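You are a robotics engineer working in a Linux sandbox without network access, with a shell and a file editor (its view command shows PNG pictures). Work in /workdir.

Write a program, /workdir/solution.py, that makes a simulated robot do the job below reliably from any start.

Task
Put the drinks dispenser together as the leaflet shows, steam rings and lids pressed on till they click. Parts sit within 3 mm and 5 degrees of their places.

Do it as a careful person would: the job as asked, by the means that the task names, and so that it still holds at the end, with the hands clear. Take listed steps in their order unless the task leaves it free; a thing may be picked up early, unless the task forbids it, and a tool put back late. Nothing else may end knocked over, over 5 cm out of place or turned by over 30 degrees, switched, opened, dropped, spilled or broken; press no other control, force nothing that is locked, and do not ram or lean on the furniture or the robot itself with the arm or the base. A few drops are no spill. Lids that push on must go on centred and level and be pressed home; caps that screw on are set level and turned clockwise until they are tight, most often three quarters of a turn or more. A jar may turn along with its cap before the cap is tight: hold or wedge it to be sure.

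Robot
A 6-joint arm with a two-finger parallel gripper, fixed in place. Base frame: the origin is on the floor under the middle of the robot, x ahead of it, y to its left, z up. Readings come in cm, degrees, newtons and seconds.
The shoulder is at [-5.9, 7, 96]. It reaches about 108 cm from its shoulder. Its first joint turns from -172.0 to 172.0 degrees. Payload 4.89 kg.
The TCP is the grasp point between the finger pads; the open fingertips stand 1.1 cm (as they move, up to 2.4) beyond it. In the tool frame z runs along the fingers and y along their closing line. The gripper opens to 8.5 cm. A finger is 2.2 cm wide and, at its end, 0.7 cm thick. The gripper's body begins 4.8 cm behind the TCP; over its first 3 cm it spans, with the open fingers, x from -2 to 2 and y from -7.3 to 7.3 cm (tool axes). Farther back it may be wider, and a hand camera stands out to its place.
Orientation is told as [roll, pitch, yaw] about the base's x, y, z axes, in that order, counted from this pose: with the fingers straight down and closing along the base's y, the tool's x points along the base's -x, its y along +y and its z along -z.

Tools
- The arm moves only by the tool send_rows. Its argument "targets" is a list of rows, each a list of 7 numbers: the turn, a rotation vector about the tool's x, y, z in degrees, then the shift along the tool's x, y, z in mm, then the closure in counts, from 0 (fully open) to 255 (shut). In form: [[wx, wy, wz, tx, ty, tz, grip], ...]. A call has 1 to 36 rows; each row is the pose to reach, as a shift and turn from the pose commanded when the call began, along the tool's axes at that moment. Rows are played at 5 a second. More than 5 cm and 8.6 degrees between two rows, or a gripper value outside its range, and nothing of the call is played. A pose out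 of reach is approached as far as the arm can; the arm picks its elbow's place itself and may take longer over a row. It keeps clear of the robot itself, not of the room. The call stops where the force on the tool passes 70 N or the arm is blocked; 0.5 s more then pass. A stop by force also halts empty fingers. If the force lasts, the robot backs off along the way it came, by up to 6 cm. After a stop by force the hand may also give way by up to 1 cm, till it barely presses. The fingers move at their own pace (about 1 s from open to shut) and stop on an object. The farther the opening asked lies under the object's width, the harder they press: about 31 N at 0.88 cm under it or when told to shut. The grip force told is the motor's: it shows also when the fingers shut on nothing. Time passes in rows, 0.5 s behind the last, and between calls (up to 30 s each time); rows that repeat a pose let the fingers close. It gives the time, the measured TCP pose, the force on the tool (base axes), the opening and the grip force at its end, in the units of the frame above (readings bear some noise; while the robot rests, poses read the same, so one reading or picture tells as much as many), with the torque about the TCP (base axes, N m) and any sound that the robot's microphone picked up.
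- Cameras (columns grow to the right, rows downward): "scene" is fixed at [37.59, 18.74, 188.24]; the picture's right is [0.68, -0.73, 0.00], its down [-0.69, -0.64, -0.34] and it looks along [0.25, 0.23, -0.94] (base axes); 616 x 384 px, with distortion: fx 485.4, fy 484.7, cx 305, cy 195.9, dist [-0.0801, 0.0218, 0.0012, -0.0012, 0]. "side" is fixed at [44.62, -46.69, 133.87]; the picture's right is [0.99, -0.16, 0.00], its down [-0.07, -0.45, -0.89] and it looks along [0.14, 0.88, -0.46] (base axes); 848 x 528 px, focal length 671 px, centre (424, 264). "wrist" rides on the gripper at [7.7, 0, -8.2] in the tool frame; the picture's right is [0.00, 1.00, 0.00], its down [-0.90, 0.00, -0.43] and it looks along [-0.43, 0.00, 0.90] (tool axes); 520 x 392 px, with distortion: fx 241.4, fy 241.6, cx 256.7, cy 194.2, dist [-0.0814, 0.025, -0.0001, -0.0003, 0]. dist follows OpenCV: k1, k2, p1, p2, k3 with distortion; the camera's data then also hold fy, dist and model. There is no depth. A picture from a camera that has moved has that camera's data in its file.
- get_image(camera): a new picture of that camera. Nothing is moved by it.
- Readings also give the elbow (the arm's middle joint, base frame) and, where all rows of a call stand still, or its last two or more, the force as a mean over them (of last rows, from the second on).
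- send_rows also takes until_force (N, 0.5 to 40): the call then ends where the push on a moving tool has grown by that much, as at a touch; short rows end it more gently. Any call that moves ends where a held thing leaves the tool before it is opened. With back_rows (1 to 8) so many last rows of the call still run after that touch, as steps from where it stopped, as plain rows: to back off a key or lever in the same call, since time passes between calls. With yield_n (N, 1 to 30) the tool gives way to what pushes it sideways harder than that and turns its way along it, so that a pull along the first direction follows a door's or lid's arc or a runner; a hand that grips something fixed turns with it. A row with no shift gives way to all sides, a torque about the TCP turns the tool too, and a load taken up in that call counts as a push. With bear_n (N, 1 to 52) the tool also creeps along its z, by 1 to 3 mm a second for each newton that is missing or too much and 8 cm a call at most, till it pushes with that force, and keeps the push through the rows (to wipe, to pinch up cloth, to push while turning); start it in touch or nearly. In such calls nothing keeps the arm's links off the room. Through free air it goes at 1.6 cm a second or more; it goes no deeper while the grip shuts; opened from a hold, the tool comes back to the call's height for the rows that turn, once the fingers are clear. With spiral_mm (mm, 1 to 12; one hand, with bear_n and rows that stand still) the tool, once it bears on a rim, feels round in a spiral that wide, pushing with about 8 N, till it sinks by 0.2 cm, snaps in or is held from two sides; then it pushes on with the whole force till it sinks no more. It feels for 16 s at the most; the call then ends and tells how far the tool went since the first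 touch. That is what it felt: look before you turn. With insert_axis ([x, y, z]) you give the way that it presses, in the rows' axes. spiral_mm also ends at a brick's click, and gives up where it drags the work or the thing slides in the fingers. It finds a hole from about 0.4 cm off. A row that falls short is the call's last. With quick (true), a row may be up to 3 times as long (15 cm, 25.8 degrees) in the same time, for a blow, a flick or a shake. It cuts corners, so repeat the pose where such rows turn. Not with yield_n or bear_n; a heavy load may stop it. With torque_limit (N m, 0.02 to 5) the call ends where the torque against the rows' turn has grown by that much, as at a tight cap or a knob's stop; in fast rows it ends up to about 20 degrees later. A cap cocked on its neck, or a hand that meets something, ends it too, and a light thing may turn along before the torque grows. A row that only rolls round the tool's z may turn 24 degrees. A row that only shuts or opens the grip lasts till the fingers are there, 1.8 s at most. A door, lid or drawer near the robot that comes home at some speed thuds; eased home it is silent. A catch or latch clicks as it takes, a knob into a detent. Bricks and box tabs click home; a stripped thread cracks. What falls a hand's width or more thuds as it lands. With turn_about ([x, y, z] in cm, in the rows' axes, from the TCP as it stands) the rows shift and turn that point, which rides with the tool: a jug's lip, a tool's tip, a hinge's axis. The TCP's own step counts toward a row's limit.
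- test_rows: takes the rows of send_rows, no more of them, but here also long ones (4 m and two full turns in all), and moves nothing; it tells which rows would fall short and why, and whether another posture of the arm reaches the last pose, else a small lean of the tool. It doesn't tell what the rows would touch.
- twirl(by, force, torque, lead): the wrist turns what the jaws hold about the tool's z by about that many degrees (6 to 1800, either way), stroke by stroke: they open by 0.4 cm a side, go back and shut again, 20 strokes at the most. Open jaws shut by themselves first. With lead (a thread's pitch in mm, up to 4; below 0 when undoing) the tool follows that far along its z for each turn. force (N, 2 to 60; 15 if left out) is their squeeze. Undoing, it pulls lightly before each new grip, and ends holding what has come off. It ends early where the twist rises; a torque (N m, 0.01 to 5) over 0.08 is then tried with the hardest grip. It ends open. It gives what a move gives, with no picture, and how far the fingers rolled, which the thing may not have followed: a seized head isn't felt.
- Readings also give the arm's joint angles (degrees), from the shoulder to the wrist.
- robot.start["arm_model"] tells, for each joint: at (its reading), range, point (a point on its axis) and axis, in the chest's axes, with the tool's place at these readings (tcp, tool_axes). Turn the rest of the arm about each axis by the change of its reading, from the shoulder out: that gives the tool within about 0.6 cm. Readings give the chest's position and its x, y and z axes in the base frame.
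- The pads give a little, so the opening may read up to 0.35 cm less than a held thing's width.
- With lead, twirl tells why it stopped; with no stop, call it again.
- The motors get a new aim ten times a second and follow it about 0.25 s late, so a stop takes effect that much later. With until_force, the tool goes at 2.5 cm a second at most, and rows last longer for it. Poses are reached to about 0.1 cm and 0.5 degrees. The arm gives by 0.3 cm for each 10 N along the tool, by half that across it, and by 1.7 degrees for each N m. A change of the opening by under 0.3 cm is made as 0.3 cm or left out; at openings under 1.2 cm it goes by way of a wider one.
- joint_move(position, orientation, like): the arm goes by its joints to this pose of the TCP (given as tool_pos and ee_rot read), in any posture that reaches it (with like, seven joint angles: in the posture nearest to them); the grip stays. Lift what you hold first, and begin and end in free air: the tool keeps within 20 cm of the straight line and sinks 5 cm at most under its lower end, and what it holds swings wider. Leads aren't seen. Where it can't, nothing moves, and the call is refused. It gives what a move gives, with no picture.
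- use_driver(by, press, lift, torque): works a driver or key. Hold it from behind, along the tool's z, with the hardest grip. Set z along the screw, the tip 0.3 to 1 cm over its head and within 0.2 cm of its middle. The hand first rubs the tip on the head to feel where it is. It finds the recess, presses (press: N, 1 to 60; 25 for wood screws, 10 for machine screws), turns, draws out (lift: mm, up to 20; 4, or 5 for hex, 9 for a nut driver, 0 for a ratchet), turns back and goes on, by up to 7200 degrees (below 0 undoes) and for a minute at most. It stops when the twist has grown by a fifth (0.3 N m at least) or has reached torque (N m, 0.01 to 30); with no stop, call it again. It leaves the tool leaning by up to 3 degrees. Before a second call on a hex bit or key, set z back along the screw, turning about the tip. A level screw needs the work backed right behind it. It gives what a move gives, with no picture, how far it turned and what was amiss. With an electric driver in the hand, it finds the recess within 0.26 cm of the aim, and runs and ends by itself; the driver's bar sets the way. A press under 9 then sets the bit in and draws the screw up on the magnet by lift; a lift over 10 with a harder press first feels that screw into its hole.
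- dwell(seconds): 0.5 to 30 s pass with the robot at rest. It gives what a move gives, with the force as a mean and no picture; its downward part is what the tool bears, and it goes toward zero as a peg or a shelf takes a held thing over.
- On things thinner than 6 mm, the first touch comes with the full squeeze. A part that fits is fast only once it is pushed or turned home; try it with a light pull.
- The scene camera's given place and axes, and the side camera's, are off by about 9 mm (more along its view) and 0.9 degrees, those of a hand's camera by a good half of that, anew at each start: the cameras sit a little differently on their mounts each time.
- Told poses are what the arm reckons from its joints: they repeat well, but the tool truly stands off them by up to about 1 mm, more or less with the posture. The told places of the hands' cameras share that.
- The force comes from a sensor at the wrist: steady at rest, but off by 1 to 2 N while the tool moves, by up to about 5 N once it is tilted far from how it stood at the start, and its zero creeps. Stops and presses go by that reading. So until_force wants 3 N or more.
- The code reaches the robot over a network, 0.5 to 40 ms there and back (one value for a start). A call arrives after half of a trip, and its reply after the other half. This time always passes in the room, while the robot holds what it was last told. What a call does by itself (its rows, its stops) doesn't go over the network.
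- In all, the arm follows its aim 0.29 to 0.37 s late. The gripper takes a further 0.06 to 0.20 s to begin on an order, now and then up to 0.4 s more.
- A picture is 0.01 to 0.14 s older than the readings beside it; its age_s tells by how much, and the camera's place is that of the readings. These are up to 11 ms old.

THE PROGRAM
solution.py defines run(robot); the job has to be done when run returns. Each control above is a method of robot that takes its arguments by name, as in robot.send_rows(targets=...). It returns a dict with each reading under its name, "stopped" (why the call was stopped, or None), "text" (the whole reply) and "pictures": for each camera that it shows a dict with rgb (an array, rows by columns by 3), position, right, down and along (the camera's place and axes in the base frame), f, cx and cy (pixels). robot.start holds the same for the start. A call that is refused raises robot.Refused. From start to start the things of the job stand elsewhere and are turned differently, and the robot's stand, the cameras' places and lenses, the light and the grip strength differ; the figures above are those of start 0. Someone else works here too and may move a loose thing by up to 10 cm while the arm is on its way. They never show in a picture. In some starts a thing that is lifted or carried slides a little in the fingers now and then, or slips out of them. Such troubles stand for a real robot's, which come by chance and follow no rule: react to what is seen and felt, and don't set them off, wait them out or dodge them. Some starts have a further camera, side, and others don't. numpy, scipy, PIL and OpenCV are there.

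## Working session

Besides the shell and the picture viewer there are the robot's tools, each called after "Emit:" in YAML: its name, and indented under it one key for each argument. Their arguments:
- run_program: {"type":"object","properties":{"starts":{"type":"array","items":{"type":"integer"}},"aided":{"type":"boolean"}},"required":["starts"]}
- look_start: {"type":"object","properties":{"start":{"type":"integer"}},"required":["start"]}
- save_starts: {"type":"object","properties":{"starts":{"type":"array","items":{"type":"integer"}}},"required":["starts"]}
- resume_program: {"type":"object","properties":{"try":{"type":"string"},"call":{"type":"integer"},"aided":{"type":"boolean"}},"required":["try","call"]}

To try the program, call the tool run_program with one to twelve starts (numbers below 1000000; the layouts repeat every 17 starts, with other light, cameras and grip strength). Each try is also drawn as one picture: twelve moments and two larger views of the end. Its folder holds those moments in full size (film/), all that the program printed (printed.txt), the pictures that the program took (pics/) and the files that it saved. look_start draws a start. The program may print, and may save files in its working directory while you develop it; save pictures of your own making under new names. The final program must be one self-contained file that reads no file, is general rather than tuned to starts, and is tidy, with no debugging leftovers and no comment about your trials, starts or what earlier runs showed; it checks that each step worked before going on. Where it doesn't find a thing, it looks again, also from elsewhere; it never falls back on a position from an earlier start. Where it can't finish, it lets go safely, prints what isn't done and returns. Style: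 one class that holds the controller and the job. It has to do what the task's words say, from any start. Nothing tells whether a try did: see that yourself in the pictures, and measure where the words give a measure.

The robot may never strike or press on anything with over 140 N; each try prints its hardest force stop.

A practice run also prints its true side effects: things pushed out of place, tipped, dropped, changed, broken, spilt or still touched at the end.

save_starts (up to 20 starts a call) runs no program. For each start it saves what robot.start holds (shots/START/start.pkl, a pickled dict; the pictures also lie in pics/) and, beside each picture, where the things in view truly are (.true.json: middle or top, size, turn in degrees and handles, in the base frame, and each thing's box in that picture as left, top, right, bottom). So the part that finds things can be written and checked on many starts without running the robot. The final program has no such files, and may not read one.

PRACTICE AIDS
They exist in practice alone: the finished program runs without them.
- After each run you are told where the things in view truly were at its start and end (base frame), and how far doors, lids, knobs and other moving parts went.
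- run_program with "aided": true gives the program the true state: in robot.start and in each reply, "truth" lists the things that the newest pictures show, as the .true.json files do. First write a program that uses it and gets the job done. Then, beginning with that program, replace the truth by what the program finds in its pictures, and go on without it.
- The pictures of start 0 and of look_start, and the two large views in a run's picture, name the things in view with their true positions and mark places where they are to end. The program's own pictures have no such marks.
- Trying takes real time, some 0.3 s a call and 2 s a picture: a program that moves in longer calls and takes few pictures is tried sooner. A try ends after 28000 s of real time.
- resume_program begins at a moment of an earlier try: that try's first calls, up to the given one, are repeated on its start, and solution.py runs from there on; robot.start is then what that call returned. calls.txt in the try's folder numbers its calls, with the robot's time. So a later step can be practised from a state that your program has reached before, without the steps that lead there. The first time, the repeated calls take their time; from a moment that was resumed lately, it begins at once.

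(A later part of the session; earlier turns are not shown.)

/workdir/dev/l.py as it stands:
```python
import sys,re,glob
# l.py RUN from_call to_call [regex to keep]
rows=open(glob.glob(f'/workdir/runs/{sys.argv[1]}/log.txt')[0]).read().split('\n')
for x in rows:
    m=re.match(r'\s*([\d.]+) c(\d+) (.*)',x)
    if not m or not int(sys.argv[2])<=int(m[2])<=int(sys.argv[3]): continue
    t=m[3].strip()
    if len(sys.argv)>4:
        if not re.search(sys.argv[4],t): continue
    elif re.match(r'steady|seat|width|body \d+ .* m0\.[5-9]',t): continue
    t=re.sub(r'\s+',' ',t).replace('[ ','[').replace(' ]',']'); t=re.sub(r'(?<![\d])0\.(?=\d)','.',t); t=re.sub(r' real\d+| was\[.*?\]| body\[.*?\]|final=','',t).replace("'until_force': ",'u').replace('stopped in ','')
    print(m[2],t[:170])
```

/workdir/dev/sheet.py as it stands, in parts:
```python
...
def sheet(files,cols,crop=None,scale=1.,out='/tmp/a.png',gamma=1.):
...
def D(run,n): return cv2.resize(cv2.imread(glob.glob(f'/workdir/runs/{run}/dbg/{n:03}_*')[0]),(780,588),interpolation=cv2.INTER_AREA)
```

Emit:
run_program:
  starts: [97,205,206,207,208,209,210,211,212,213,214,215]
  aided: true

```text
start 97: the program ran to its end; ended at 1316 s after 646 calls; force stops 0; side effects: none; picture: runs/034_start97/film.png
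truly, at the start (base frame, cm): drinks dispenser body middle [56.0, 46.2, 81.9], turned -46.0 degrees; drip pan middle [80.5, 28.8, 75.7], turned -44.0 degrees; drip grid middle [72.5, 21.8, 75.5], turned -44.0 degrees; red nozzle middle [69.1, 34.2, 76.6], turned -44.0 degrees; mixing funnel middle [61.3, 23.1, 76.7], turned -44.0 degrees; orange canister middle [44.5, 65.6, 78.3], turned -44.0 degrees; powder stirrer middle [17.6, 77.4, 76.8], turned 130.0 degrees; red nozzle middle [74.3, 11.8, 76.6], turned 8.0 degrees; mixing funnel middle [89.8, 15.8, 75.7], turned 9.0 degrees; cocoa canister middle [38.1, 72.0, 78.3], turned -44.0 degrees; powder stirrer middle [30.2, 64.0, 77.8], turned -44.0 degrees; red nozzle middle [88.0, 12.5, 75.2], turned 19.0 degrees; mixing funnel middle [74.8, 0.8, 75.7], turned 137.0 degrees; tea canister middle [31.6, 78.3, 78.3], turned -44.0 degrees; powder stirrer middle [36.6, 57.7, 77.8], turned -44.0 degrees; steam ring middle [56.6, 18.2, 75.7], turned -44.0 degrees
truly, at the end (base frame, cm): drinks dispenser body middle [56.0, 46.1, 81.9], turned -46.0 degrees; drip pan middle [50.7, 41.2, 75.9], turned -46.0 degrees; drip grid middle [52.3, 42.8, 76.5], turned -46.0 degrees; red nozzle middle [58.1, 37.5, 85.1], turned 5.0 degrees; mixing funnel middle [47.4, 48.5, 87.4], turned -21.0 degrees; orange canister middle [51.4, 52.5, 92.3], turned -47.0 degrees; powder stirrer middle [64.1, 43.1, 92.2], turned 44.0 degrees; red nozzle middle [47.4, 48.6, 85.1], turned 39.0 degrees; mixing funnel middle [52.9, 42.9, 87.4], turned 70.0 degrees; cocoa canister middle [56.8, 46.9, 92.3], turned -46.0 degrees; powder stirrer middle [58.9, 48.9, 92.2], turned -44.0 degrees; red nozzle middle [52.9, 43.0, 85.1], turned 111.0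 degrees; mixing funnel middle [58.1, 37.5, 87.4], turned -176.0 degrees; tea canister middle [62.2, 41.2, 92.3], turned -46.0 degrees; powder stirrer middle [53.5, 54.4, 92.2], turned -47.0 degrees; steam ring middle [47.4, 48.5, 89.2], turned -14.0 degrees
The dispenser is assembled.
t1316 real2111 cpu113 rss270 0:slipped out; 2:slipped out

start 205: the program ran to its end; ended at 1051 s after 539 calls; force stops 0; side effects: none; picture: runs/034_start205/film.png
truly, at the start (base frame, cm): drinks dispenser body middle [60.2, 57.6, 81.9], turned -43.0 degrees; drip pan middle [85.4, 40.9, 75.7], turned -45.0 degrees; drip grid middle [77.2, 34.1, 75.5], turned -45.0 degrees; red nozzle middle [74.1, 46.5, 76.6], turned -45.0 degrees; mixing funnel middle [66.0, 35.6, 76.7], turned -45.0 degrees; orange canister middle [48.1, 75.7, 78.3], turned -45.0 degrees; powder stirrer middle [28.9, 79.6, 77.8], turned 57.0 degrees; red nozzle middle [94.1, 25.3, 75.2], turned 54.0 degrees; mixing funnel middle [72.4, 29.3, 76.7], turned -45.0 degrees; cocoa canister middle [41.7, 82.0, 78.3], turned -45.0 degrees; powder stirrer middle [33.8, 74.1, 77.8], turned -45.0 degrees; red nozzle middle [95.7, 31.5, 75.6], turned 90.0 degrees; mixing funnel middle [84.3, 17.8, 75.7], turned -18.0 degrees; tea canister middle [35.4, 88.4, 78.3], turned -45.0 degrees; powder stirrer middle [42.9, 66.2, 77.8], turned -111.0 degrees; steam ring middle [61.2, 30.8, 75.7], turned -45.0 degrees
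truly, at the end (base frame, cm): drinks dispenser body middle [60.2, 57.6, 81.9], turned -43.0 degrees; drip pan middle [55.3, 52.2, 75.9], turned -43.0 degrees; drip grid middle [56.8, 53.9, 76.5], turned 137.0 degrees; red nozzle middle [51.5, 59.6, 85.1], turned -23.0 degrees; mixing funnel middle [51.6, 59.6, 87.4], turned -58.0 degrees; orange canister middle [55.3, 63.7, 92.3], turned -43.0 degrees; powder stirrer middle [68.5, 55.1, 92.2], turned 48.0 degrees; red nozzle middle [62.8, 48.8, 85.1], turned 64.0 degrees; mixing funnel middle [56.8, 54.2, 87.4], turned -29.0 degrees; cocoa canister middle [60.9, 58.3, 92.3], turned -43.0 degrees; powder stirrer middle [62.8, 60.4, 92.2], turned -42.0 degrees; red nozzle middle [56.9, 54.3, 85.1], turned 119.0 degrees; mixing funnel middle [62.8, 48.8, 87.4], turned 40.0 degrees; tea canister middle [66.6, 53.1, 92.3], turned -43.0 degrees; powder stirrer middle [57.2, 65.8, 92.2], turned -133.0 degrees; steam ring middle [51.6, 59.6, 89.2], turned -18.0 degrees
The dispenser is assembled.
t1052 real1644 cpu93 rss265 14:no hold on the part

start 206: the program ran to its end; ended at 1113 s after 577 calls; force stops 0; side effects: none; picture: runs/034_start206/film.png
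truly, at the start (base frame, cm): drinks dispenser body middle [67.4, 56.0, 81.9], turned 54.0 degrees; drip pan middle [89.0, 37.3, 75.7], turned -45.0 degrees; drip grid middle [80.8, 30.5, 75.5], turned -45.0 degrees; red nozzle middle [76.5, 45.5, 76.6], turned -62.0 degrees; mixing funnel middle [69.6, 32.1, 76.7], turned -45.0 degrees; orange canister middle [51.2, 72.7, 78.3], turned -46.0 degrees; powder stirrer middle [28.5, 79.7, 77.8], turned 109.0 degrees; red nozzle middle [68.2, 22.6, 76.6], turned 141.0 degrees; mixing funnel middle [75.9, 25.7, 76.7], turned -45.0 degrees; cocoa canister middle [45.0, 79.1, 78.3], turned -46.0 degrees; powder stirrer middle [36.9, 71.4, 77.8], turned -46.0 degrees; red nozzle middle [90.9, 19.4, 75.6], turned -22.0 degrees; mixing funnel middle [96.7, 22.8, 75.7], turned -28.0 degrees; tea canister middle [38.7, 85.6, 78.3], turned -46.0 degrees; powder stirrer middle [40.0, 61.8, 77.8], turned 155.0 degrees; steam ring middle [64.8, 27.3, 75.7], turned -45.0 degrees
truly, at the end (base frame, cm): drinks dispenser body middle [67.4, 56.0, 81.9], turned 54.0 degrees; drip pan middle [73.3, 51.9, 75.9], turned 54.0 degrees; drip grid middle [71.5, 53.2, 76.5], turned -126.0 degrees; red nozzle middle [66.5, 47.1, 85.1], turned -65.0 degrees; mixing funnel middle [66.4, 47.1, 87.4], turned -2.0 degrees; orange canister middle [62.0, 50.4, 92.3], turned 54.0 degrees; powder stirrer middle [68.9, 64.6, 92.2], turned 55.0 degrees; red nozzle middle [71.2, 53.3, 85.1], turned 159.0 degrees; mixing funnel middle [71.2, 53.3, 87.4], turned -20.0 degrees; cocoa canister middle [66.6, 56.6, 92.3], turned 54.0 degrees; powder stirrer middle [64.4, 58.3, 92.2], turned -36.0 degrees; red nozzle middle [75.7, 59.7, 85.1], turned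 10.0 degrees; mixing funnel middle [75.7, 59.7, 87.4], turned -39.0 degrees; tea canister middle [71.1, 63.0, 92.3], turned 55.0 degrees; powder stirrer middle [59.7, 52.1, 92.2], turned 144.0 degrees; steam ring middle [66.4, 47.1, 89.2], turned -32.0 degrees
The dispenser is assembled.
t1113 real1670 cpu79 rss283 5:no hold on the part; 19:slipped out

start 207: the program ran to its end; ended at 1499 s after 758 calls; force stops 0; side effects: none; picture: runs/034_start207/film.png
truly, at the start (base frame, cm): drinks dispenser body middle [56.3, 42.5, 81.9], turned -131.0 degrees; drip pan middle [81.9, 30.3, 75.7], turned -45.0 degrees; drip grid middle [73.7, 23.5, 75.5], turned -45.0 degrees; red nozzle middle [70.7, 38.6, 76.6], turned -36.0 degrees; mixing funnel middle [62.5, 25.0, 76.7], turned -45.0 degrees; orange canister middle [50.4, 65.5, 78.3], turned 80.0 degrees; powder stirrer middle [27.1, 78.1, 77.8], turned -141.0 degrees; red nozzle middle [74.2, 32.2, 76.6], turned -45.0 degrees; mixing funnel middle [89.4, 16.6, 76.2], turned 121.0 degrees; cocoa canister middle [37.9, 70.2, 78.3], turned -48.0 degrees; powder stirrer middle [29.5, 62.7, 77.8], turned -48.0 degrees; red nozzle middle [84.0, 22.5, 76.6], turned -45.0 degrees; mixing funnel middle [80.9, 6.8, 75.7], turned -83.0 degrees; tea canister middle [38.6, 85.4, 77.3], turned -135.0 degrees; powder stirrer middle [41.0, 56.2, 77.8], turned 121.0 degrees; steam ring middle [57.7, 20.2, 75.7], turned -45.0 degrees
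truly, at the end (base frame, cm): drinks dispenser body middle [56.3, 45.6, 81.9], turned -115.0 degrees; drip pan middle [49.8, 48.7, 75.9], turned -115.0 degrees; drip grid middle [51.9, 47.7, 76.5], turned 65.0 degrees; red nozzle middle [55.5, 54.5, 85.1], turned -11.0 degrees; mixing funnel middle [55.5, 54.5, 87.4], turned 36.0 degrees; orange canister middle [60.6, 52.2, 92.3], turned -115.0 degrees; powder stirrer middle [59.7, 44.0, 92.2], turned 156.0 degrees; red nozzle middle [52.2, 47.5, 85.1], turned -36.0 degrees; mixing funnel middle [52.1, 47.5, 87.4], turned 144.0 degrees; cocoa canister middle [57.3, 45.1, 92.3], turned -115.0 degrees; powder stirrer middle [63.1, 51.1, 92.2], turned -115.0 degrees; red nozzle middle [48.9, 40.5, 85.1], turned -24.0 degrees; mixing funnel middle [48.9, 40.4, 87.4], turned -47.0 degrees; tea canister middle [54.1, 38.1, 92.3], turned -115.0 degrees; powder stirrer middle [56.6, 36.9, 92.2], turned 66.0 degrees; steam ring middle [55.5, 54.5, 89.2], turned -15.0 degrees
The dispenser is assembled.
t1499 real2397 cpu97 rss276

start 208: the program ran to its end; ended at 1343 s after 677 calls; force stops 0; side effects: none; picture: runs/034_start208/film.png
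truly, at the start (base frame, cm): drinks dispenser body middle [61.7, 53.6, 81.9], turned -133.0 degrees; drip pan middle [92.5, 40.9, 75.7], turned -45.0 degrees; drip grid middle [84.3, 34.1, 75.5], turned -45.0 degrees; red nozzle middle [72.2, 47.3, 75.2], turned -133.0 degrees; mixing funnel middle [73.1, 35.6, 76.7], turned -45.0 degrees; orange canister middle [55.2, 75.0, 78.3], turned -45.0 degrees; powder stirrer middle [24.8, 85.6, 75.3], turned -119.0 degrees; red nozzle middle [104.8, 30.2, 75.2], turned -99.0 degrees; mixing funnel middle [79.5, 29.3, 76.7], turned -45.0 degrees; cocoa canister middle [48.8, 81.3, 78.3], turned -45.0 degrees; powder stirrer middle [38.5, 72.1, 77.8], turned -139.0 degrees; red nozzle middle [97.6, 24.2, 75.6], turned 90.0 degrees; mixing funnel middle [85.8, 22.9, 76.7], turned -45.0 degrees; tea canister middle [45.2, 93.7, 78.3], turned -150.0 degrees; powder stirrer middle [47.3, 67.1, 77.8], turned -45.0 degrees; steam ring middle [68.3, 30.8, 75.7], turned -45.0 degrees
truly, at the end (base frame, cm): drinks dispenser body middle [64.7, 53.7, 81.9], turned -117.0 degrees; drip pan middle [58.3, 56.9, 75.9], turned -117.0 degrees; drip grid middle [60.3, 55.8, 76.5], turned 63.0 degrees; mixing funnel middle [64.4, 62.8, 87.4], turned -138.0 degrees; orange canister middle [69.3, 60.1, 92.3], turned -117.0 degrees; powder stirrer middle [64.7, 45.0, 92.2], turned -27.0 degrees; red nozzle middle [57.2, 48.8, 85.1], turned -72.0 degrees; mixing funnel middle [60.6, 55.8, 87.4], turned -62.0 degrees; cocoa canister middle [65.8, 53.2, 92.3], turned -117.0 degrees; powder stirrer middle [68.2, 52.0, 92.2], turned 154.0 degrees; red nozzle middle [60.7, 55.8, 85.1], turned 112.0 degrees; mixing funnel middle [57.2,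 48.9, 87.4], turned -24.0 degrees; tea canister middle [62.2, 46.3, 92.3], turned -117.0 degrees; powder stirrer middle [71.7, 58.8, 92.2], turned -27.0 degrees; steam ring middle [64.4, 62.8, 89.2], turned -26.0 degrees; orange canister lid middle [71.7, 58.9, 96.4], turned 64.0 degrees
The dispenser is assembled.
t1343 real2056 cpu121 rss271 11:slipped out; 17:slipped out

start 209: the program ran to its end; ended at 1791 s after 870 calls; force stops 0; side effects: none; picture: runs/034_start209/film.png
truly, at the start (base frame, cm): drinks dispenser body middle [57.2, 41.6, 81.9], turned 139.0 degrees; drip pan middle [81.9, 23.2, 75.7], turned -45.0 degrees; drip grid middle [73.7, 16.4, 75.5], turned -45.0 degrees; red nozzle middle [70.6, 28.8, 76.6], turned -45.0 degrees; mixing funnel middle [62.5, 18.0, 76.7], turned -45.0 degrees; orange canister middle [45.0, 58.1, 78.3], turned -45.0 degrees; powder stirrer middle [24.8, 74.6, 76.8], turned -149.0 degrees; red nozzle middle [83.4, 3.9, 75.6], turned -60.0 degrees; mixing funnel middle [68.9, 11.6, 76.7], turned -45.0 degrees; cocoa canister middle [38.7, 64.5, 78.3], turned -45.0 degrees; powder stirrer middle [30.7, 56.6, 77.8], turned -45.0 degrees; red nozzle middle [89.9, 6.5, 75.2], turned 23.0 degrees; mixing funnel middle [75.2, 5.2, 76.7], turned -45.0 degrees; tea canister middle [32.3, 70.9, 78.3], turned -45.0 degrees; powder stirrer middle [37.1, 50.2, 77.8], turned -45.0 degrees; steam ring middle [75.0, -6.1, 74.7], turned 70.0 degrees
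truly, at the end (base frame, cm): drinks dispenser body middle [54.2, 38.7, 81.9], turned 139.0 degrees; drip pan middle [58.9, 44.2, 75.9], turned 139.0 degrees; drip grid middle [57.4, 42.5, 76.5], turned 139.0 degrees; mixing funnel middle [63.0, 37.0, 87.4], turned -20.0 degrees; orange canister middle [59.5, 32.8, 92.3], turned 139.0 degrees; powder stirrer middle [45.8, 40.8, 92.2], turned 140.0 degrees; red nozzle middle [57.0, 42.1, 85.1], turned -25.0 degrees; mixing funnel middle [57.0, 42.1, 87.4], turned -21.0 degrees; cocoa canister middle [53.5, 37.8, 92.3], turned 139.0 degrees; powder stirrer middle [51.7, 35.6, 92.2], turned -43.0 degrees; red nozzle middle [51.2, 47.3, 85.1], turned -25.0 degrees; mixing funnel middle [51.2, 47.3, 87.4], turned -2.0 degrees; tea canister middle [47.6, 43.0, 92.3], turned 139.0 degrees; powder stirrer middle [57.6, 30.7, 92.2], turned -49.0 degrees; steam ring middle [51.2, 47.3, 89.2], turned 122.0 degrees; orange canister lid middle [57.6, 30.6, 96.3], turned 139.0 degrees
Not done: grey drip grid
t1791 real2486 cpu201 rss288 11:slipped out; 12:didn't go in; 18:slipped out; 1:no room to push the part; 1:no room to push the part; 1:no room to push the part; 1:no room to push the part; 1:no room to push the part; 1:no room to push the part; 1:no room to push the part; 1:no room to push the part; 1:no room to push the part; 1:no room to push the part; 1:no room to push the part; 1:no room to push the part; 1:no room to pu

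start 210: the program ran to its end; ended at 1243 s after 610 calls; force stops 0; side effects: none; picture: runs/034_start210/film.png
truly, at the start (base frame, cm): drinks dispenser body middle [60.4, 48.6, 81.9], turned -152.0 degrees; drip pan middle [85.4, 33.8, 75.7], turned -45.0 degrees; drip grid middle [77.2, 27.0, 75.5], turned -45.0 degrees; red nozzle middle [74.1, 39.5, 76.6], turned -45.0 degrees; mixing funnel middle [66.0, 28.6, 76.7], turned -45.0 degrees; orange canister middle [48.1, 68.6, 78.3], turned -45.0 degrees; powder stirrer middle [21.9, 81.5, 76.8], turned 48.0 degrees; red nozzle middle [89.6, 16.3, 75.6], turned 38.0 degrees; mixing funnel middle [72.4, 22.2, 76.7], turned -45.0 degrees; cocoa canister middle [41.7, 75.0, 78.3], turned -45.0 degrees; powder stirrer middle [33.8, 67.0, 77.8], turned -45.0 degrees; red nozzle middle [95.5, 17.6, 75.6], turned -42.0 degrees; mixing funnel middle [78.8, 15.8, 76.7], turned -45.0 degrees; tea canister middle [35.4, 81.3, 78.3], turned -45.0 degrees; powder stirrer middle [42.6, 52.1, 76.8], turned 137.0 degrees; steam ring middle [61.1, 21.9, 75.7], turned 50.0 degrees
truly, at the end (base frame, cm): drinks dispenser body middle [57.5, 48.8, 81.9], turned -160.0 degrees; drip pan middle [55.0, 55.5, 75.9], turned -160.0 degrees; drip grid middle [55.8, 53.4, 76.5], turned 20.0 degrees; red nozzle middle [63.3, 55.7, 85.1], turned -42.0 degrees; mixing funnel middle [63.4, 55.7, 87.4], turned -20.0 degrees; orange canister middle [65.1, 50.5, 92.3], turned -160.0 degrees; powder stirrer middle [58.9, 45.2, 92.2], turned 20.0 degrees; red nozzle middle [56.0, 53.0, 85.1], turned 73.0 degrees; mixing funnel middle [56.1, 53.0, 87.4], turned -17.0 degrees; cocoa canister middle [57.9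, 47.8, 92.3], turned -160.0 degrees; powder stirrer middle [66.1, 47.8, 92.2], turned -70.0 degrees; red nozzle middle [48.6, 50.2, 85.1], turned 96.0 degrees; mixing funnel middle [48.6, 50.2, 87.4], turned -6.0 degrees; tea canister middle [50.5, 44.9, 92.3], turned -160.0 degrees; powder stirrer middle [51.5, 42.3, 92.2], turned 108.0 degrees; steam ring middle [63.4, 55.7, 89.2], turned 79.0 degrees
The dispenser is assembled.
t1243 real1930 cpu115 rss277 0:slipped out; 1:slipped out

start 211: the program ran to its end; ended at 1879 s after 906 calls; force stops 0; side effects: none; picture: runs/034_start211/film.png
truly, at the start (base frame, cm): drinks dispenser body middle [58.5, 57.1, 81.9], turned -45.0 degrees; drip pan middle [85.4, 40.9, 75.7], turned -45.0 degrees; drip grid middle [77.2, 34.1, 75.5], turned -45.0 degrees; red nozzle middle [66.8, 45.8, 75.5], turned 150.0 degrees; mixing funnel middle [66.0, 35.6, 76.7], turned -45.0 degrees; orange canister middle [52.5, 76.9, 78.3], turned 130.0 degrees; powder stirrer middle [21.4, 88.1, 76.8], turned -114.0 degrees; red nozzle middle [88.7, 24.5, 75.6], turned 113.0 degrees; mixing funnel middle [72.4, 29.3, 76.7], turned -45.0 degrees; cocoa canister middle [41.7, 82.0, 78.3], turned -45.0 degrees; powder stirrer middle [33.8, 74.1, 77.8], turned -45.0 degrees; red nozzle middle [87.5, 33.1, 76.6], turned -45.0 degrees; mixing funnel middle [78.8, 22.9, 76.7], turned -45.0 degrees; tea canister middle [37.4, 90.6, 78.3], turned -36.0 degrees; powder stirrer middle [39.6, 55.2, 76.8], turned 44.0 degrees; steam ring middle [61.2, 30.8, 75.7], turned -45.0 degrees
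truly, at the end (base frame, cm): drinks dispenser body middle [58.5, 57.1, 81.9], turned -45.0 degrees; drip pan middle [53.4, 52.1, 75.9], turned -45.0 degrees; drip grid middle [55.0, 53.7, 76.5], turned 135.0 degrees; red nozzle middle [49.8, 59.5, 85.1], turned 97.0 degrees; mixing funnel middle [78.2, 30.2, 76.7], turned -125.0 degrees; orange canister middle [52.5, 76.9, 78.3], turned 130.0 degrees; powder stirrer middle [21.4, 88.1, 76.8], turned -114.0 degrees; red nozzle middle [60.9, 48.5, 85.1], turned 130.0 degrees; mixing funnel middle [55.4, 54.0, 87.4], turned -23.0 degrees; cocoa canister middle [41.7, 82.0, 78.3], turned -45.0 degrees; powder stirrer middle [33.8, 74.1, 77.8], turned -45.0 degrees; red nozzle middle [55.4, 54.0, 85.1], turned -16.0 degrees; mixing funnel middle [60.9, 48.6, 87.4], turned -24.0 degrees; tea canister middle [37.4, 90.6, 78.3], turned -36.0 degrees; powder stirrer middle [39.6, 55.2, 76.8], turned 44.0 degrees; steam ring middle [78.0, 29.9, 78.8], turned -124.0 degrees
Not done: white funnel, blue steam ring, blue steam ring, blue steam ring, orange canister, brown canister, green canister, white stirrer, white stirrer, white stirrer, orange lid, brown lid, green lid
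t1879 real2698 cpu452 rss269 8:no hold on the part; 8:didn't go in; 8:part not found; 8:no grip on the part; 5:part not found; 5:no hold on the part; 5:no hold on the part; 5:no hold on the part; 5:no hold on the part; 5:part not found; 5:no grip on the part; 5:part not found; 5:no grip on the part; 5:part not found

start 212: the program ran to its end; ended at 915 s after 468 calls; force stops 0; side effects: none; picture: runs/034_start212/film.png
truly, at the start (base frame, cm): drinks dispenser body middle [60.4, 45.5, 81.9], turned -42.0 degrees; drip pan middle [86.3, 27.1, 75.7], turned -50.0 degrees; drip grid middle [77.6, 21.0, 75.5], turned -50.0 degrees; red nozzle middle [75.5, 33.7, 76.6], turned -50.0 degrees; mixing funnel middle [89.3, 8.1, 76.2], turned -145.0 degrees; orange canister middle [48.1, 61.5, 78.3], turned -45.0 degrees; powder stirrer middle [29.8, 74.9, 77.8], turned -52.0 degrees; red nozzle middle [78.9, 29.7, 76.6], turned -50.0 degrees; mixing funnel middle [72.4, 16.6, 76.7], turned -50.0 degrees; cocoa canister middle [41.7, 67.9, 78.3], turned -45.0 degrees; powder stirrer middle [33.8, 60.0, 77.8], turned -45.0 degrees; red nozzle middle [87.8, 19.2, 76.6], turned -50.0 degrees; mixing funnel middle [78.2, 9.7, 76.7], turned -50.0 degrees; tea canister middle [39.9, 79.2, 78.3], turned 156.0 degrees; powder stirrer middle [43.8, 51.9, 77.8], turned 40.0 degrees; steam ring middle [63.3, 18.4, 75.7], turned 147.0 degrees
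truly, at the end (base frame, cm): drinks dispenser body middle [60.4, 45.5, 81.9], turned -42.0 degrees; drip pan middle [55.7, 40.1, 75.9], turned -42.0 degrees; drip grid middle [57.2, 41.8, 76.5], turned -42.0 degrees; red nozzle middle [51.5, 47.3, 85.1], turned -35.0 degrees; mixing funnel middle [63.2, 36.8, 87.4], turned -77.0 degrees; orange canister middle [55.3, 51.5, 92.3], turned -42.0 degrees; powder stirrer middle [68.9, 43.2, 92.2], turned -132.0 degrees; red nozzle middle [57.4, 42.1, 85.1], turned -35.0 degrees; mixing funnel middle [51.6, 47.3, 87.4], turned -10.0 degrees; cocoa canister middle [61.2, 46.3, 92.3], turned -42.0 degrees; powder stirrer middle [63.0, 48.4, 92.2], turned -42.0 degrees; red nozzle middle [63.2, 36.9, 85.1], turned -37.0 degrees; mixing funnel middle [57.3, 42.1, 87.4], turned -24.0 degrees; tea canister middle [67.0, 41.1, 92.3], turned -42.0 degrees; powder stirrer middle [57.2, 53.5, 92.2], turned 48.0 degrees; steam ring middle [51.6, 47.3, 89.2], turned 174.0 degrees
The dispenser is assembled.
t916 real1498 cpu75 rss270

start 213: the program ran to its end; ended at 1665 s after 822 calls; force stops 0; side effects: none; picture: runs/034_start213/film.png
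truly, at the start (base frame, cm): drinks dispenser body middle [58.2, 50.1, 81.9], turned -125.0 degrees; drip pan middle [87.9, 37.7, 75.7], turned -40.0 degrees; drip grid middle [80.4, 30.2, 75.5], turned -40.0 degrees; red nozzle middle [69.9, 43.2, 75.2], turned -51.0 degrees; mixing funnel middle [93.7, 21.2, 75.7], turned 67.0 degrees; orange canister middle [53.1, 75.5, 78.3], turned 135.0 degrees; powder stirrer middle [26.5, 82.9, 77.3], turned 158.0 degrees; red nozzle middle [80.1, 39.0, 76.6], turned -40.0 degrees; mixing funnel middle [76.1, 25.0, 76.7], turned -40.0 degrees; cocoa canister middle [45.3, 78.5, 78.3], turned -45.0 degrees; powder stirrer middle [37.3, 70.6, 77.8], turned -45.0 degrees; red nozzle middle [87.4, 14.8, 75.6], turned 171.0 degrees; mixing funnel middle [83.0, 19.2, 76.7], turned -40.0 degrees; tea canister middle [42.4, 90.9, 78.3], turned -144.0 degrees; powder stirrer middle [44.8, 64.5, 77.8], turned -14.0 degrees; steam ring middle [64.8, 25.5, 75.7], turned -40.0 degrees
truly, at the end (base frame, cm): drinks dispenser body middle [61.2, 53.3, 81.9], turned -117.0 degrees; drip pan middle [54.8, 56.5, 75.9], turned -117.0 degrees; drip grid middle [56.8, 55.4, 76.5], turned 63.0 degrees; red nozzle middle [60.8, 62.3, 85.1], turned 117.0 degrees; mixing funnel middle [53.7, 48.3, 87.4], turned 43.0 degrees; orange canister middle [65.7, 59.7, 92.3], turned -117.0 degrees; powder stirrer middle [64.7, 51.5, 92.2], turned -26.0 degrees; red nozzle middle [57.2, 55.3, 85.1], turned -10.0 degrees; mixing funnel middle [60.9, 62.3, 87.4], turned 57.0 degrees; cocoa canister middle [62.2, 52.7, 92.3], turned -117.0 degrees; powder stirrer middle [68.2, 58.5, 92.2], turned -28.0 degrees; red nozzle middle [53.7, 48.3, 85.1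], turned -149.0 degrees; mixing funnel middle [57.3, 55.3, 87.4], turned -13.0 degrees; tea canister middle [58.7, 45.9, 92.3], turned -117.0 degrees; powder stirrer middle [61.1, 44.7, 92.2], turned -27.0 degrees; steam ring middle [60.9, 62.3, 89.2], turned -5.0 degrees
The dispenser is assembled.
t1665 real2523 cpu168 rss268 0:slipped out; 7:slipped out; 7:part not found; 13:slipped out; 15:slipped out; 18:didn't go in

start 214: the program ran to its end; ended at 956 s after 499 calls; force stops 0; side effects: none; picture: runs/034_start214/film.png
truly, at the start (base frame, cm): drinks dispenser body middle [67.0, 49.7, 81.9], turned -47.0 degrees; drip pan middle [92.5, 33.8, 75.7], turned -45.0 degrees; drip grid middle [84.3, 27.0, 75.5], turned -45.0 degrees; red nozzle middle [81.2, 39.5, 76.6], turned -45.0 degrees; mixing funnel middle [73.1, 28.6, 76.7], turned -45.0 degrees; orange canister middle [55.2, 68.6, 78.3], turned -45.0 degrees; powder stirrer middle [34.5, 73.4, 77.8], turned -45.0 degrees; red nozzle middle [96.0, 15.4, 75.6], turned -56.0 degrees; mixing funnel middle [79.5, 22.2, 76.7], turned -45.0 degrees; cocoa canister middle [48.8, 75.0, 78.3], turned -45.0 degrees; powder stirrer middle [40.9, 67.0, 77.8], turned -45.0 degrees; red nozzle middle [72.2, 19.4, 76.6], turned 120.0 degrees; mixing funnel middle [85.8, 15.8, 76.7], turned -45.0 degrees; tea canister middle [45.8, 85.5, 78.3], turned -35.0 degrees; powder stirrer middle [42.9, 55.8, 77.8], turned 121.0 degrees; steam ring middle [82.8, 6.4, 75.4], turned 147.0 degrees
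truly, at the end (base frame, cm): drinks dispenser body middle [67.0, 49.7, 81.9], turned -47.0 degrees; drip pan middle [61.8, 44.9, 75.9], turned -47.0 degrees; drip grid middle [63.5, 46.4, 76.5], turned 133.0 degrees; red nozzle middle [58.4, 52.5, 85.1], turned -25.0 degrees; mixing funnel middle [58.4, 52.4, 87.4], turned -13.0 degrees; orange canister middle [62.5, 56.1, 92.3], turned -47.0 degrees; powder stirrer middle [75.2, 46.6, 92.2], turned -46.0 degrees; red nozzle middle [69.1, 41.0, 85.1], turned -35.0 degrees; mixing funnel middle [63.6, 46.6, 87.4], turned -74.0 degrees; cocoa canister middle [67.8, 50.3, 92.3], turned -47.0 degrees; powder stirrer middle [69.9, 52.3, 92.2], turned -47.0 degrees; red nozzle middle [63.6, 46.6, 85.1], turned 147.0 degrees; mixing funnel middle [69.0, 41.0, 87.4], turned -29.0 degrees; tea canister middle [73.2, 44.7, 92.3], turned -47.0 degrees; powder stirrer middle [64.6, 58.0, 92.2], turned 133.0 degrees; steam ring middle [63.6, 46.6, 89.2], turned -168.0 degrees
The dispenser is assembled.
t956 real1623 cpu77 rss270 11:slipped out

start 215: the program ran to its end; ended at 982 s after 497 calls; force stops 0; side effects: none; picture: runs/034_start215/film.png
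truly, at the start (base frame, cm): drinks dispenser body middle [69.5, -27.9, 81.9], turned -136.0 degrees; drip pan middle [52.3, -54.9, 75.7], turned -135.0 degrees; drip grid middle [45.6, -46.6, 75.5], turned -135.0 degrees; red nozzle middle [58.0, -43.6, 76.6], turned -135.0 degrees; mixing funnel middle [47.2, -35.5, 76.7], turned -135.0 degrees; orange canister middle [86.6, -16.0, 78.3], turned -136.0 degrees; powder stirrer middle [94.9, 7.5, 77.8], turned 112.0 degrees; red nozzle middle [54.3, -47.2, 76.6], turned -135.0 degrees; mixing funnel middle [40.8, -41.8, 76.7], turned -135.0 degrees; cocoa canister middle [93.1, -9.8, 78.3], turned -136.0 degrees; powder stirrer middle [85.4, -1.7, 77.8], turned -136.0 degrees; red nozzle middle [36.8, -46.7, 76.6], turned -76.0 degrees; mixing funnel middle [37.7, -62.4, 75.7], turned 80.0 degrees; tea canister middle [99.6, -3.6, 78.3], turned -136.0 degrees; powder stirrer middle [60.4, -13.9, 76.8], turned 167.0 degrees; steam ring middle [42.4, -30.6, 75.7], turned -135.0 degrees
truly, at the end (base frame, cm): drinks dispenser body middle [69.5, -27.9, 81.9], turned -136.0 degrees; drip pan middle [64.6, -22.7, 75.9], turned -136.0 degrees; drip grid middle [66.2, -24.3, 76.5], turned 44.0 degrees; red nozzle middle [72.1, -19.2, 85.1], turned -113.0 degrees; mixing funnel middle [72.1, -19.2, 87.4], turned -113.0 degrees; orange canister middle [75.9, -23.3, 92.3], turned -136.0 degrees; powder stirrer middle [66.7, -36.1, 92.2], turned 134.0 degrees; red nozzle middle [66.3, -24.6, 85.1], turned -108.0 degrees; mixing funnel middle [66.2, -24.6, 87.4], turned -100.0 degrees; cocoa canister middle [70.3, -28.7, 92.3], turned -136.0 degrees; powder stirrer middle [77.8, -25.4, 92.2], turned -137.0 degrees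; red nozzle middle [60.8, -30.0, 85.1], turned -42.0 degrees; mixing funnel middle [60.8, -30.0, 87.4], turned 130.0 degrees; tea canister middle [64.7, -34.1, 92.3], turned -136.0 degrees; powder stirrer middle [72.2, -30.8, 92.2], turned 134.0 degrees; steam ring middle [72.1, -19.2, 89.2], turned -109.0 degrees
The dispenser is assembled.
t982 real1564 cpu76 rss273
```

```bash
cd /workdir/dev; grep -n "!!\|== step 8\|== step 5" ../runs/034_start211/log.txt | head -12; python l.py 034_start211 235 400 | sed -n 1,100p
```

```text
102: 420.4 c195 == step 5 funnel real727
141: 511.7 c246 == step 8 steam ring real882
161: 568.7 c278 == step 8 steam ring real971
168: 595.2 c291 !! no hold on the part
176: 615.5 c304 == step 8 steam ring real1029
202: 657.7 c331 !! the part didn't go in
212: 687.2 c348 == step 8 steam ring real1160
215: 707.8 c360 !! part not found
223: 728.3 c372 == step 8 steam ring real1218
241: 801.7 c412 == step 8 steam ring real1314
245: 808.0 c416 !! no grip on the part
254: 827.2 c428 == step 5 funnel real1348
240 hold funnel m.54 w5.16 [.01 .02 0.] [.01 0. 0.] true[-.03 -.04 .05] #32
243 feel short .16 [-.06 -.09 -.12]
243 lead_in True tool-way [-.02 .11 .02]
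246 refit funnel v1 m.67 e6.0 g.67 tilt0 [.04 .14 -.01] true[-.01 -.05 .06] #33
246 home? True [-.07 .14 -.01 -.12 .35 90.06]
246 == step 8 steam ring
246 grasp ring blue True cost2.4 w5.2 lean0 phi0 st52
250 refit ring v1 m.65 e4.3 g.65 flat [.11 -.03 0.] true[-.02 -.07 .08] #34
257 hold ring m.43 w5.13 [.15 -.01 2.17] [0. -15.69 0.] true[.25 -.09 2.25] #35
260 lead_in True tool-way [-.01 .02 -.12]
263 refit ring v1 m.71 e4.7 g.71 tilt1 [.26 -.05 0.] true[.13 -.09 .36] #36
263 home? True [.18 .16 0. .29 .46 75.01]
268 > {u28} row 14: touch [-1.2 -.9 1.9]
268 feel short 2.53 [-.21 -.28 -2.51]
271 > {u38} row 17: touch [-.2 -.4 1.2]
271 feel short 2.50 [-.28 -.35 -2.46]
273 press False
278 refit ring v2 m.54 e4.5 g.54 tilt10 [-.02 -.18 .29] true[.05 -.1 .08]
278 located ring m.54 [50.05 59.3 89.42] tilt10 true[.05 -.1 .08]
278 home? False [.41 .08 .3 -7.99 -6.71 75.78]
278 == step 8 steam ring
282 refit ring v2 m.58 e5.0 g.58 tilt14 [.02 -.05 -.02] true[.03 -.05 .09]
282 located ring m.58 [50.03 59.21 89.53] tilt19 true[.07 -.01 -.03]
282 home? False [.57 -.04 .43 -18.96 -2.7 85.4]
282 grasp ring blue True cost2.8 w5.2 lean5 phi15 st65
286 refit ring v1 m.51 e2.9 g.51 tilt19 [.06 .01 -0.] true[.02 -.02 -.03] #37
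289 > {} mean force: [.25, -.59, 5.71] | row 2: the held thing left the tool [.4 -.3 3.]
291 !! no hold on the part
304 refit funnel v4 m.72 e13.5 g.72 tilt0 [-0. .02 .03] true[-.01 -.06 .03]
304 refit funnel v4 m.78 e15.3 g.78 tilt0 [0. -.01 .02] true[.04 -.07 .04]
304 refit funnel v4 m.50 e4.9 g.62 tilt1 [.05 -.03 .03] true[.04 -.04 .03]
304 refit grid v4 m.67 e13.1 g.67 tilt2 [.15 .05 -.04] true[.02 -.05 -.06]
304 look_over 8 8
304 == step 8 steam ring
308 refit ring v2 m.64 e6.4 g.64 tilt15 [.11 .27 -.08] true[0. .01 .05]
308 located ring m.64 [50.2 59.49 89.45] tilt15 true[0. .01 .05]
308 home? False [.43 .33 .34 -13.17 -6.26 90.83]
308 grasp ring blue True cost3.0 w5.2 lean1 phi15 st66
312 refit ring v1 m.60 e3.9 g.60 tilt15 [.01 .01 -.01] true[-0. -.01 .05] #38
319 hold ring m.36 w5.16 [.03 0. -0.] [0. -.1 -0.] true[.04 -.04 .11] #39
320 > {u5} row 6: touch [.7 .1 .1]
320 feel short .51 [.01 -.02 -.51]
320 lead_in False tool-way [-.02 .01 1.46]
323 hold ring m.47 w5.16 [-.02 .01 -.01] [0. -.05 -0.] true[.02 -.09 .11] #40
324 > {u5} row 6: touch [.4 -.3 .5]
324 feel short .50 [-.03 .03 -.5]
324 lead_in False tool-way [.04 -0. 1.45]
328 hold ring m.48 w5.16 [0. 0. -0.] [.01 -.02 -0.] true[-.02 -.04 .05] #41
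329 > {u5} row 6: touch [.5 .2 .7]
329 feel short .52 [.06 .01 -.51]
329 lead_in False tool-way [-.03 -.05 1.46]
331 !! the part didn't go in
337 > {u5} row 4: touch [.9 -.4 1.3]
337 feel short 2.50 [-.1 -.01 -2.5]
348 refit funnel v4 m.76 e14.7 g.76 tilt0 [0. .01 .02] true[-0. -.07 .06]
348 refit funnel v4 m.76 e15.0 g.76 tilt0 [0. -.02 .02] true[.05 -.08 .06]
348 refit funnel v4 m.18 e-2.0 g.27 tilt1 [.03 .04 -.01]
348 refit grid v4 m.68 e13.0 g.68 tilt2 [.13 .05 -.1] true[.05 -.07 .03]
348 look_over 8 8
348 == step 8 steam ring
352 refit ring v2 m.13 e-.5 g.24 tilt1 [-.03 -.06 -.06] true[.63 .96 -.06] #43
360 refit ring v6 m.17 e.6 g.32 tilt2 [-.06 -.03 .08] true[.66 .94 -.2] #45
360 !! part not found
372 refit funnel v4 m.73 e13.7 g.73 tilt0 [-0. .01 .03] true[.02 -.07 .05]
372 refit funnel v4 m.75 e14.6 g.75 tilt0 [0. -.03 .02] true[.06 -.08 .05]
372 refit funnel v4 m.21 e-1.2 g.29 tilt2 [-.01 .06 .04]
372 refit grid v4 m.60 e11.0 g.60 tilt5 [-.02 .03 .01] true[.21 -.07 -.1]
372 look_over 8 8
372 == step 8 steam ring
372 grasp ring blue True cost2.4 w5.2 lean0 phi0 st56
376 refit ring v1 m.56 e3.4 g.56 flat [-.02 -.03 -0.] #46
383 hold ring m.53 w5.16 [-.01 0. -0.] [0. -0. 0.] #47
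386 lead_in True tool-way [-0. .04 -.07]
389 refit ring v1 m.33 e.8 g.36 tilt1 [.19 .01 -.01] #48
389 home? True [.12 .12 -0. -.48 -.18 104.98]
399 press False
```

```bash
cd /workdir/dev; cat sheet.py; python - <<'EOF'
from sheet import *
sheet([D('034_start211',35),D('034_start211',36),D('034_start211',37),D('034_start211',39)],2)
EOF
```

```text
import sys,cv2,numpy as np,os
def sheet(files,cols,crop=None,scale=1.,out='/tmp/a.png',gamma=1.):
    s=[]
    for f in files:
        i=cv2.imread(f) if isinstance(f,str) else f
        if crop: i=i[crop[1]:crop[3],crop[0]:crop[2]]
        i=cv2.resize(i,None,fx=scale,fy=scale,interpolation=cv2.INTER_CUBIC if scale>1 else cv2.INTER_AREA)
        if gamma!=1: i=(255*(i/255.)**gamma).astype(np.uint8)
        if isinstance(f,str): cv2.putText(i,os.path.basename(f)[:-4],(3,14),0,.5,(0,255,255),1)
        s.append(i)
    H=max(i.shape[0] for i in s);W=max(i.shape[1] for i in s)
    s=[cv2.copyMakeBorder(i,0,H-i.shape[0],0,W-i.shape[1],cv2.BORDER_CONSTANT) for i in s]
    while len(s)%cols: s.append(s[0]*0)
    cv2.imwrite(out,np.vstack([np.hstack(s[i:i+cols]) for i in range(0,len(s),cols)]))
import glob
def P(run,c):
    d=glob.glob(f'/workdir/runs/{run}')[0]
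    f=sorted(glob.glob(d+'/pics/*wrist.png'),key=lambda p:int(p.split('/')[-1].split('_')[0]))
    n=sum('get_image' in x for x in open(d+'/calls.txt').read().split('\n')[:c]); return f[n-1+(f[0].endswith('000_wrist.png'))]
def D(run,n): return cv2.resize(cv2.imread(glob.glob(f'/workdir/runs/{run}/dbg/{n:03}_*')[0]),(780,588),interpolation=cv2.INTER_AREA)
```

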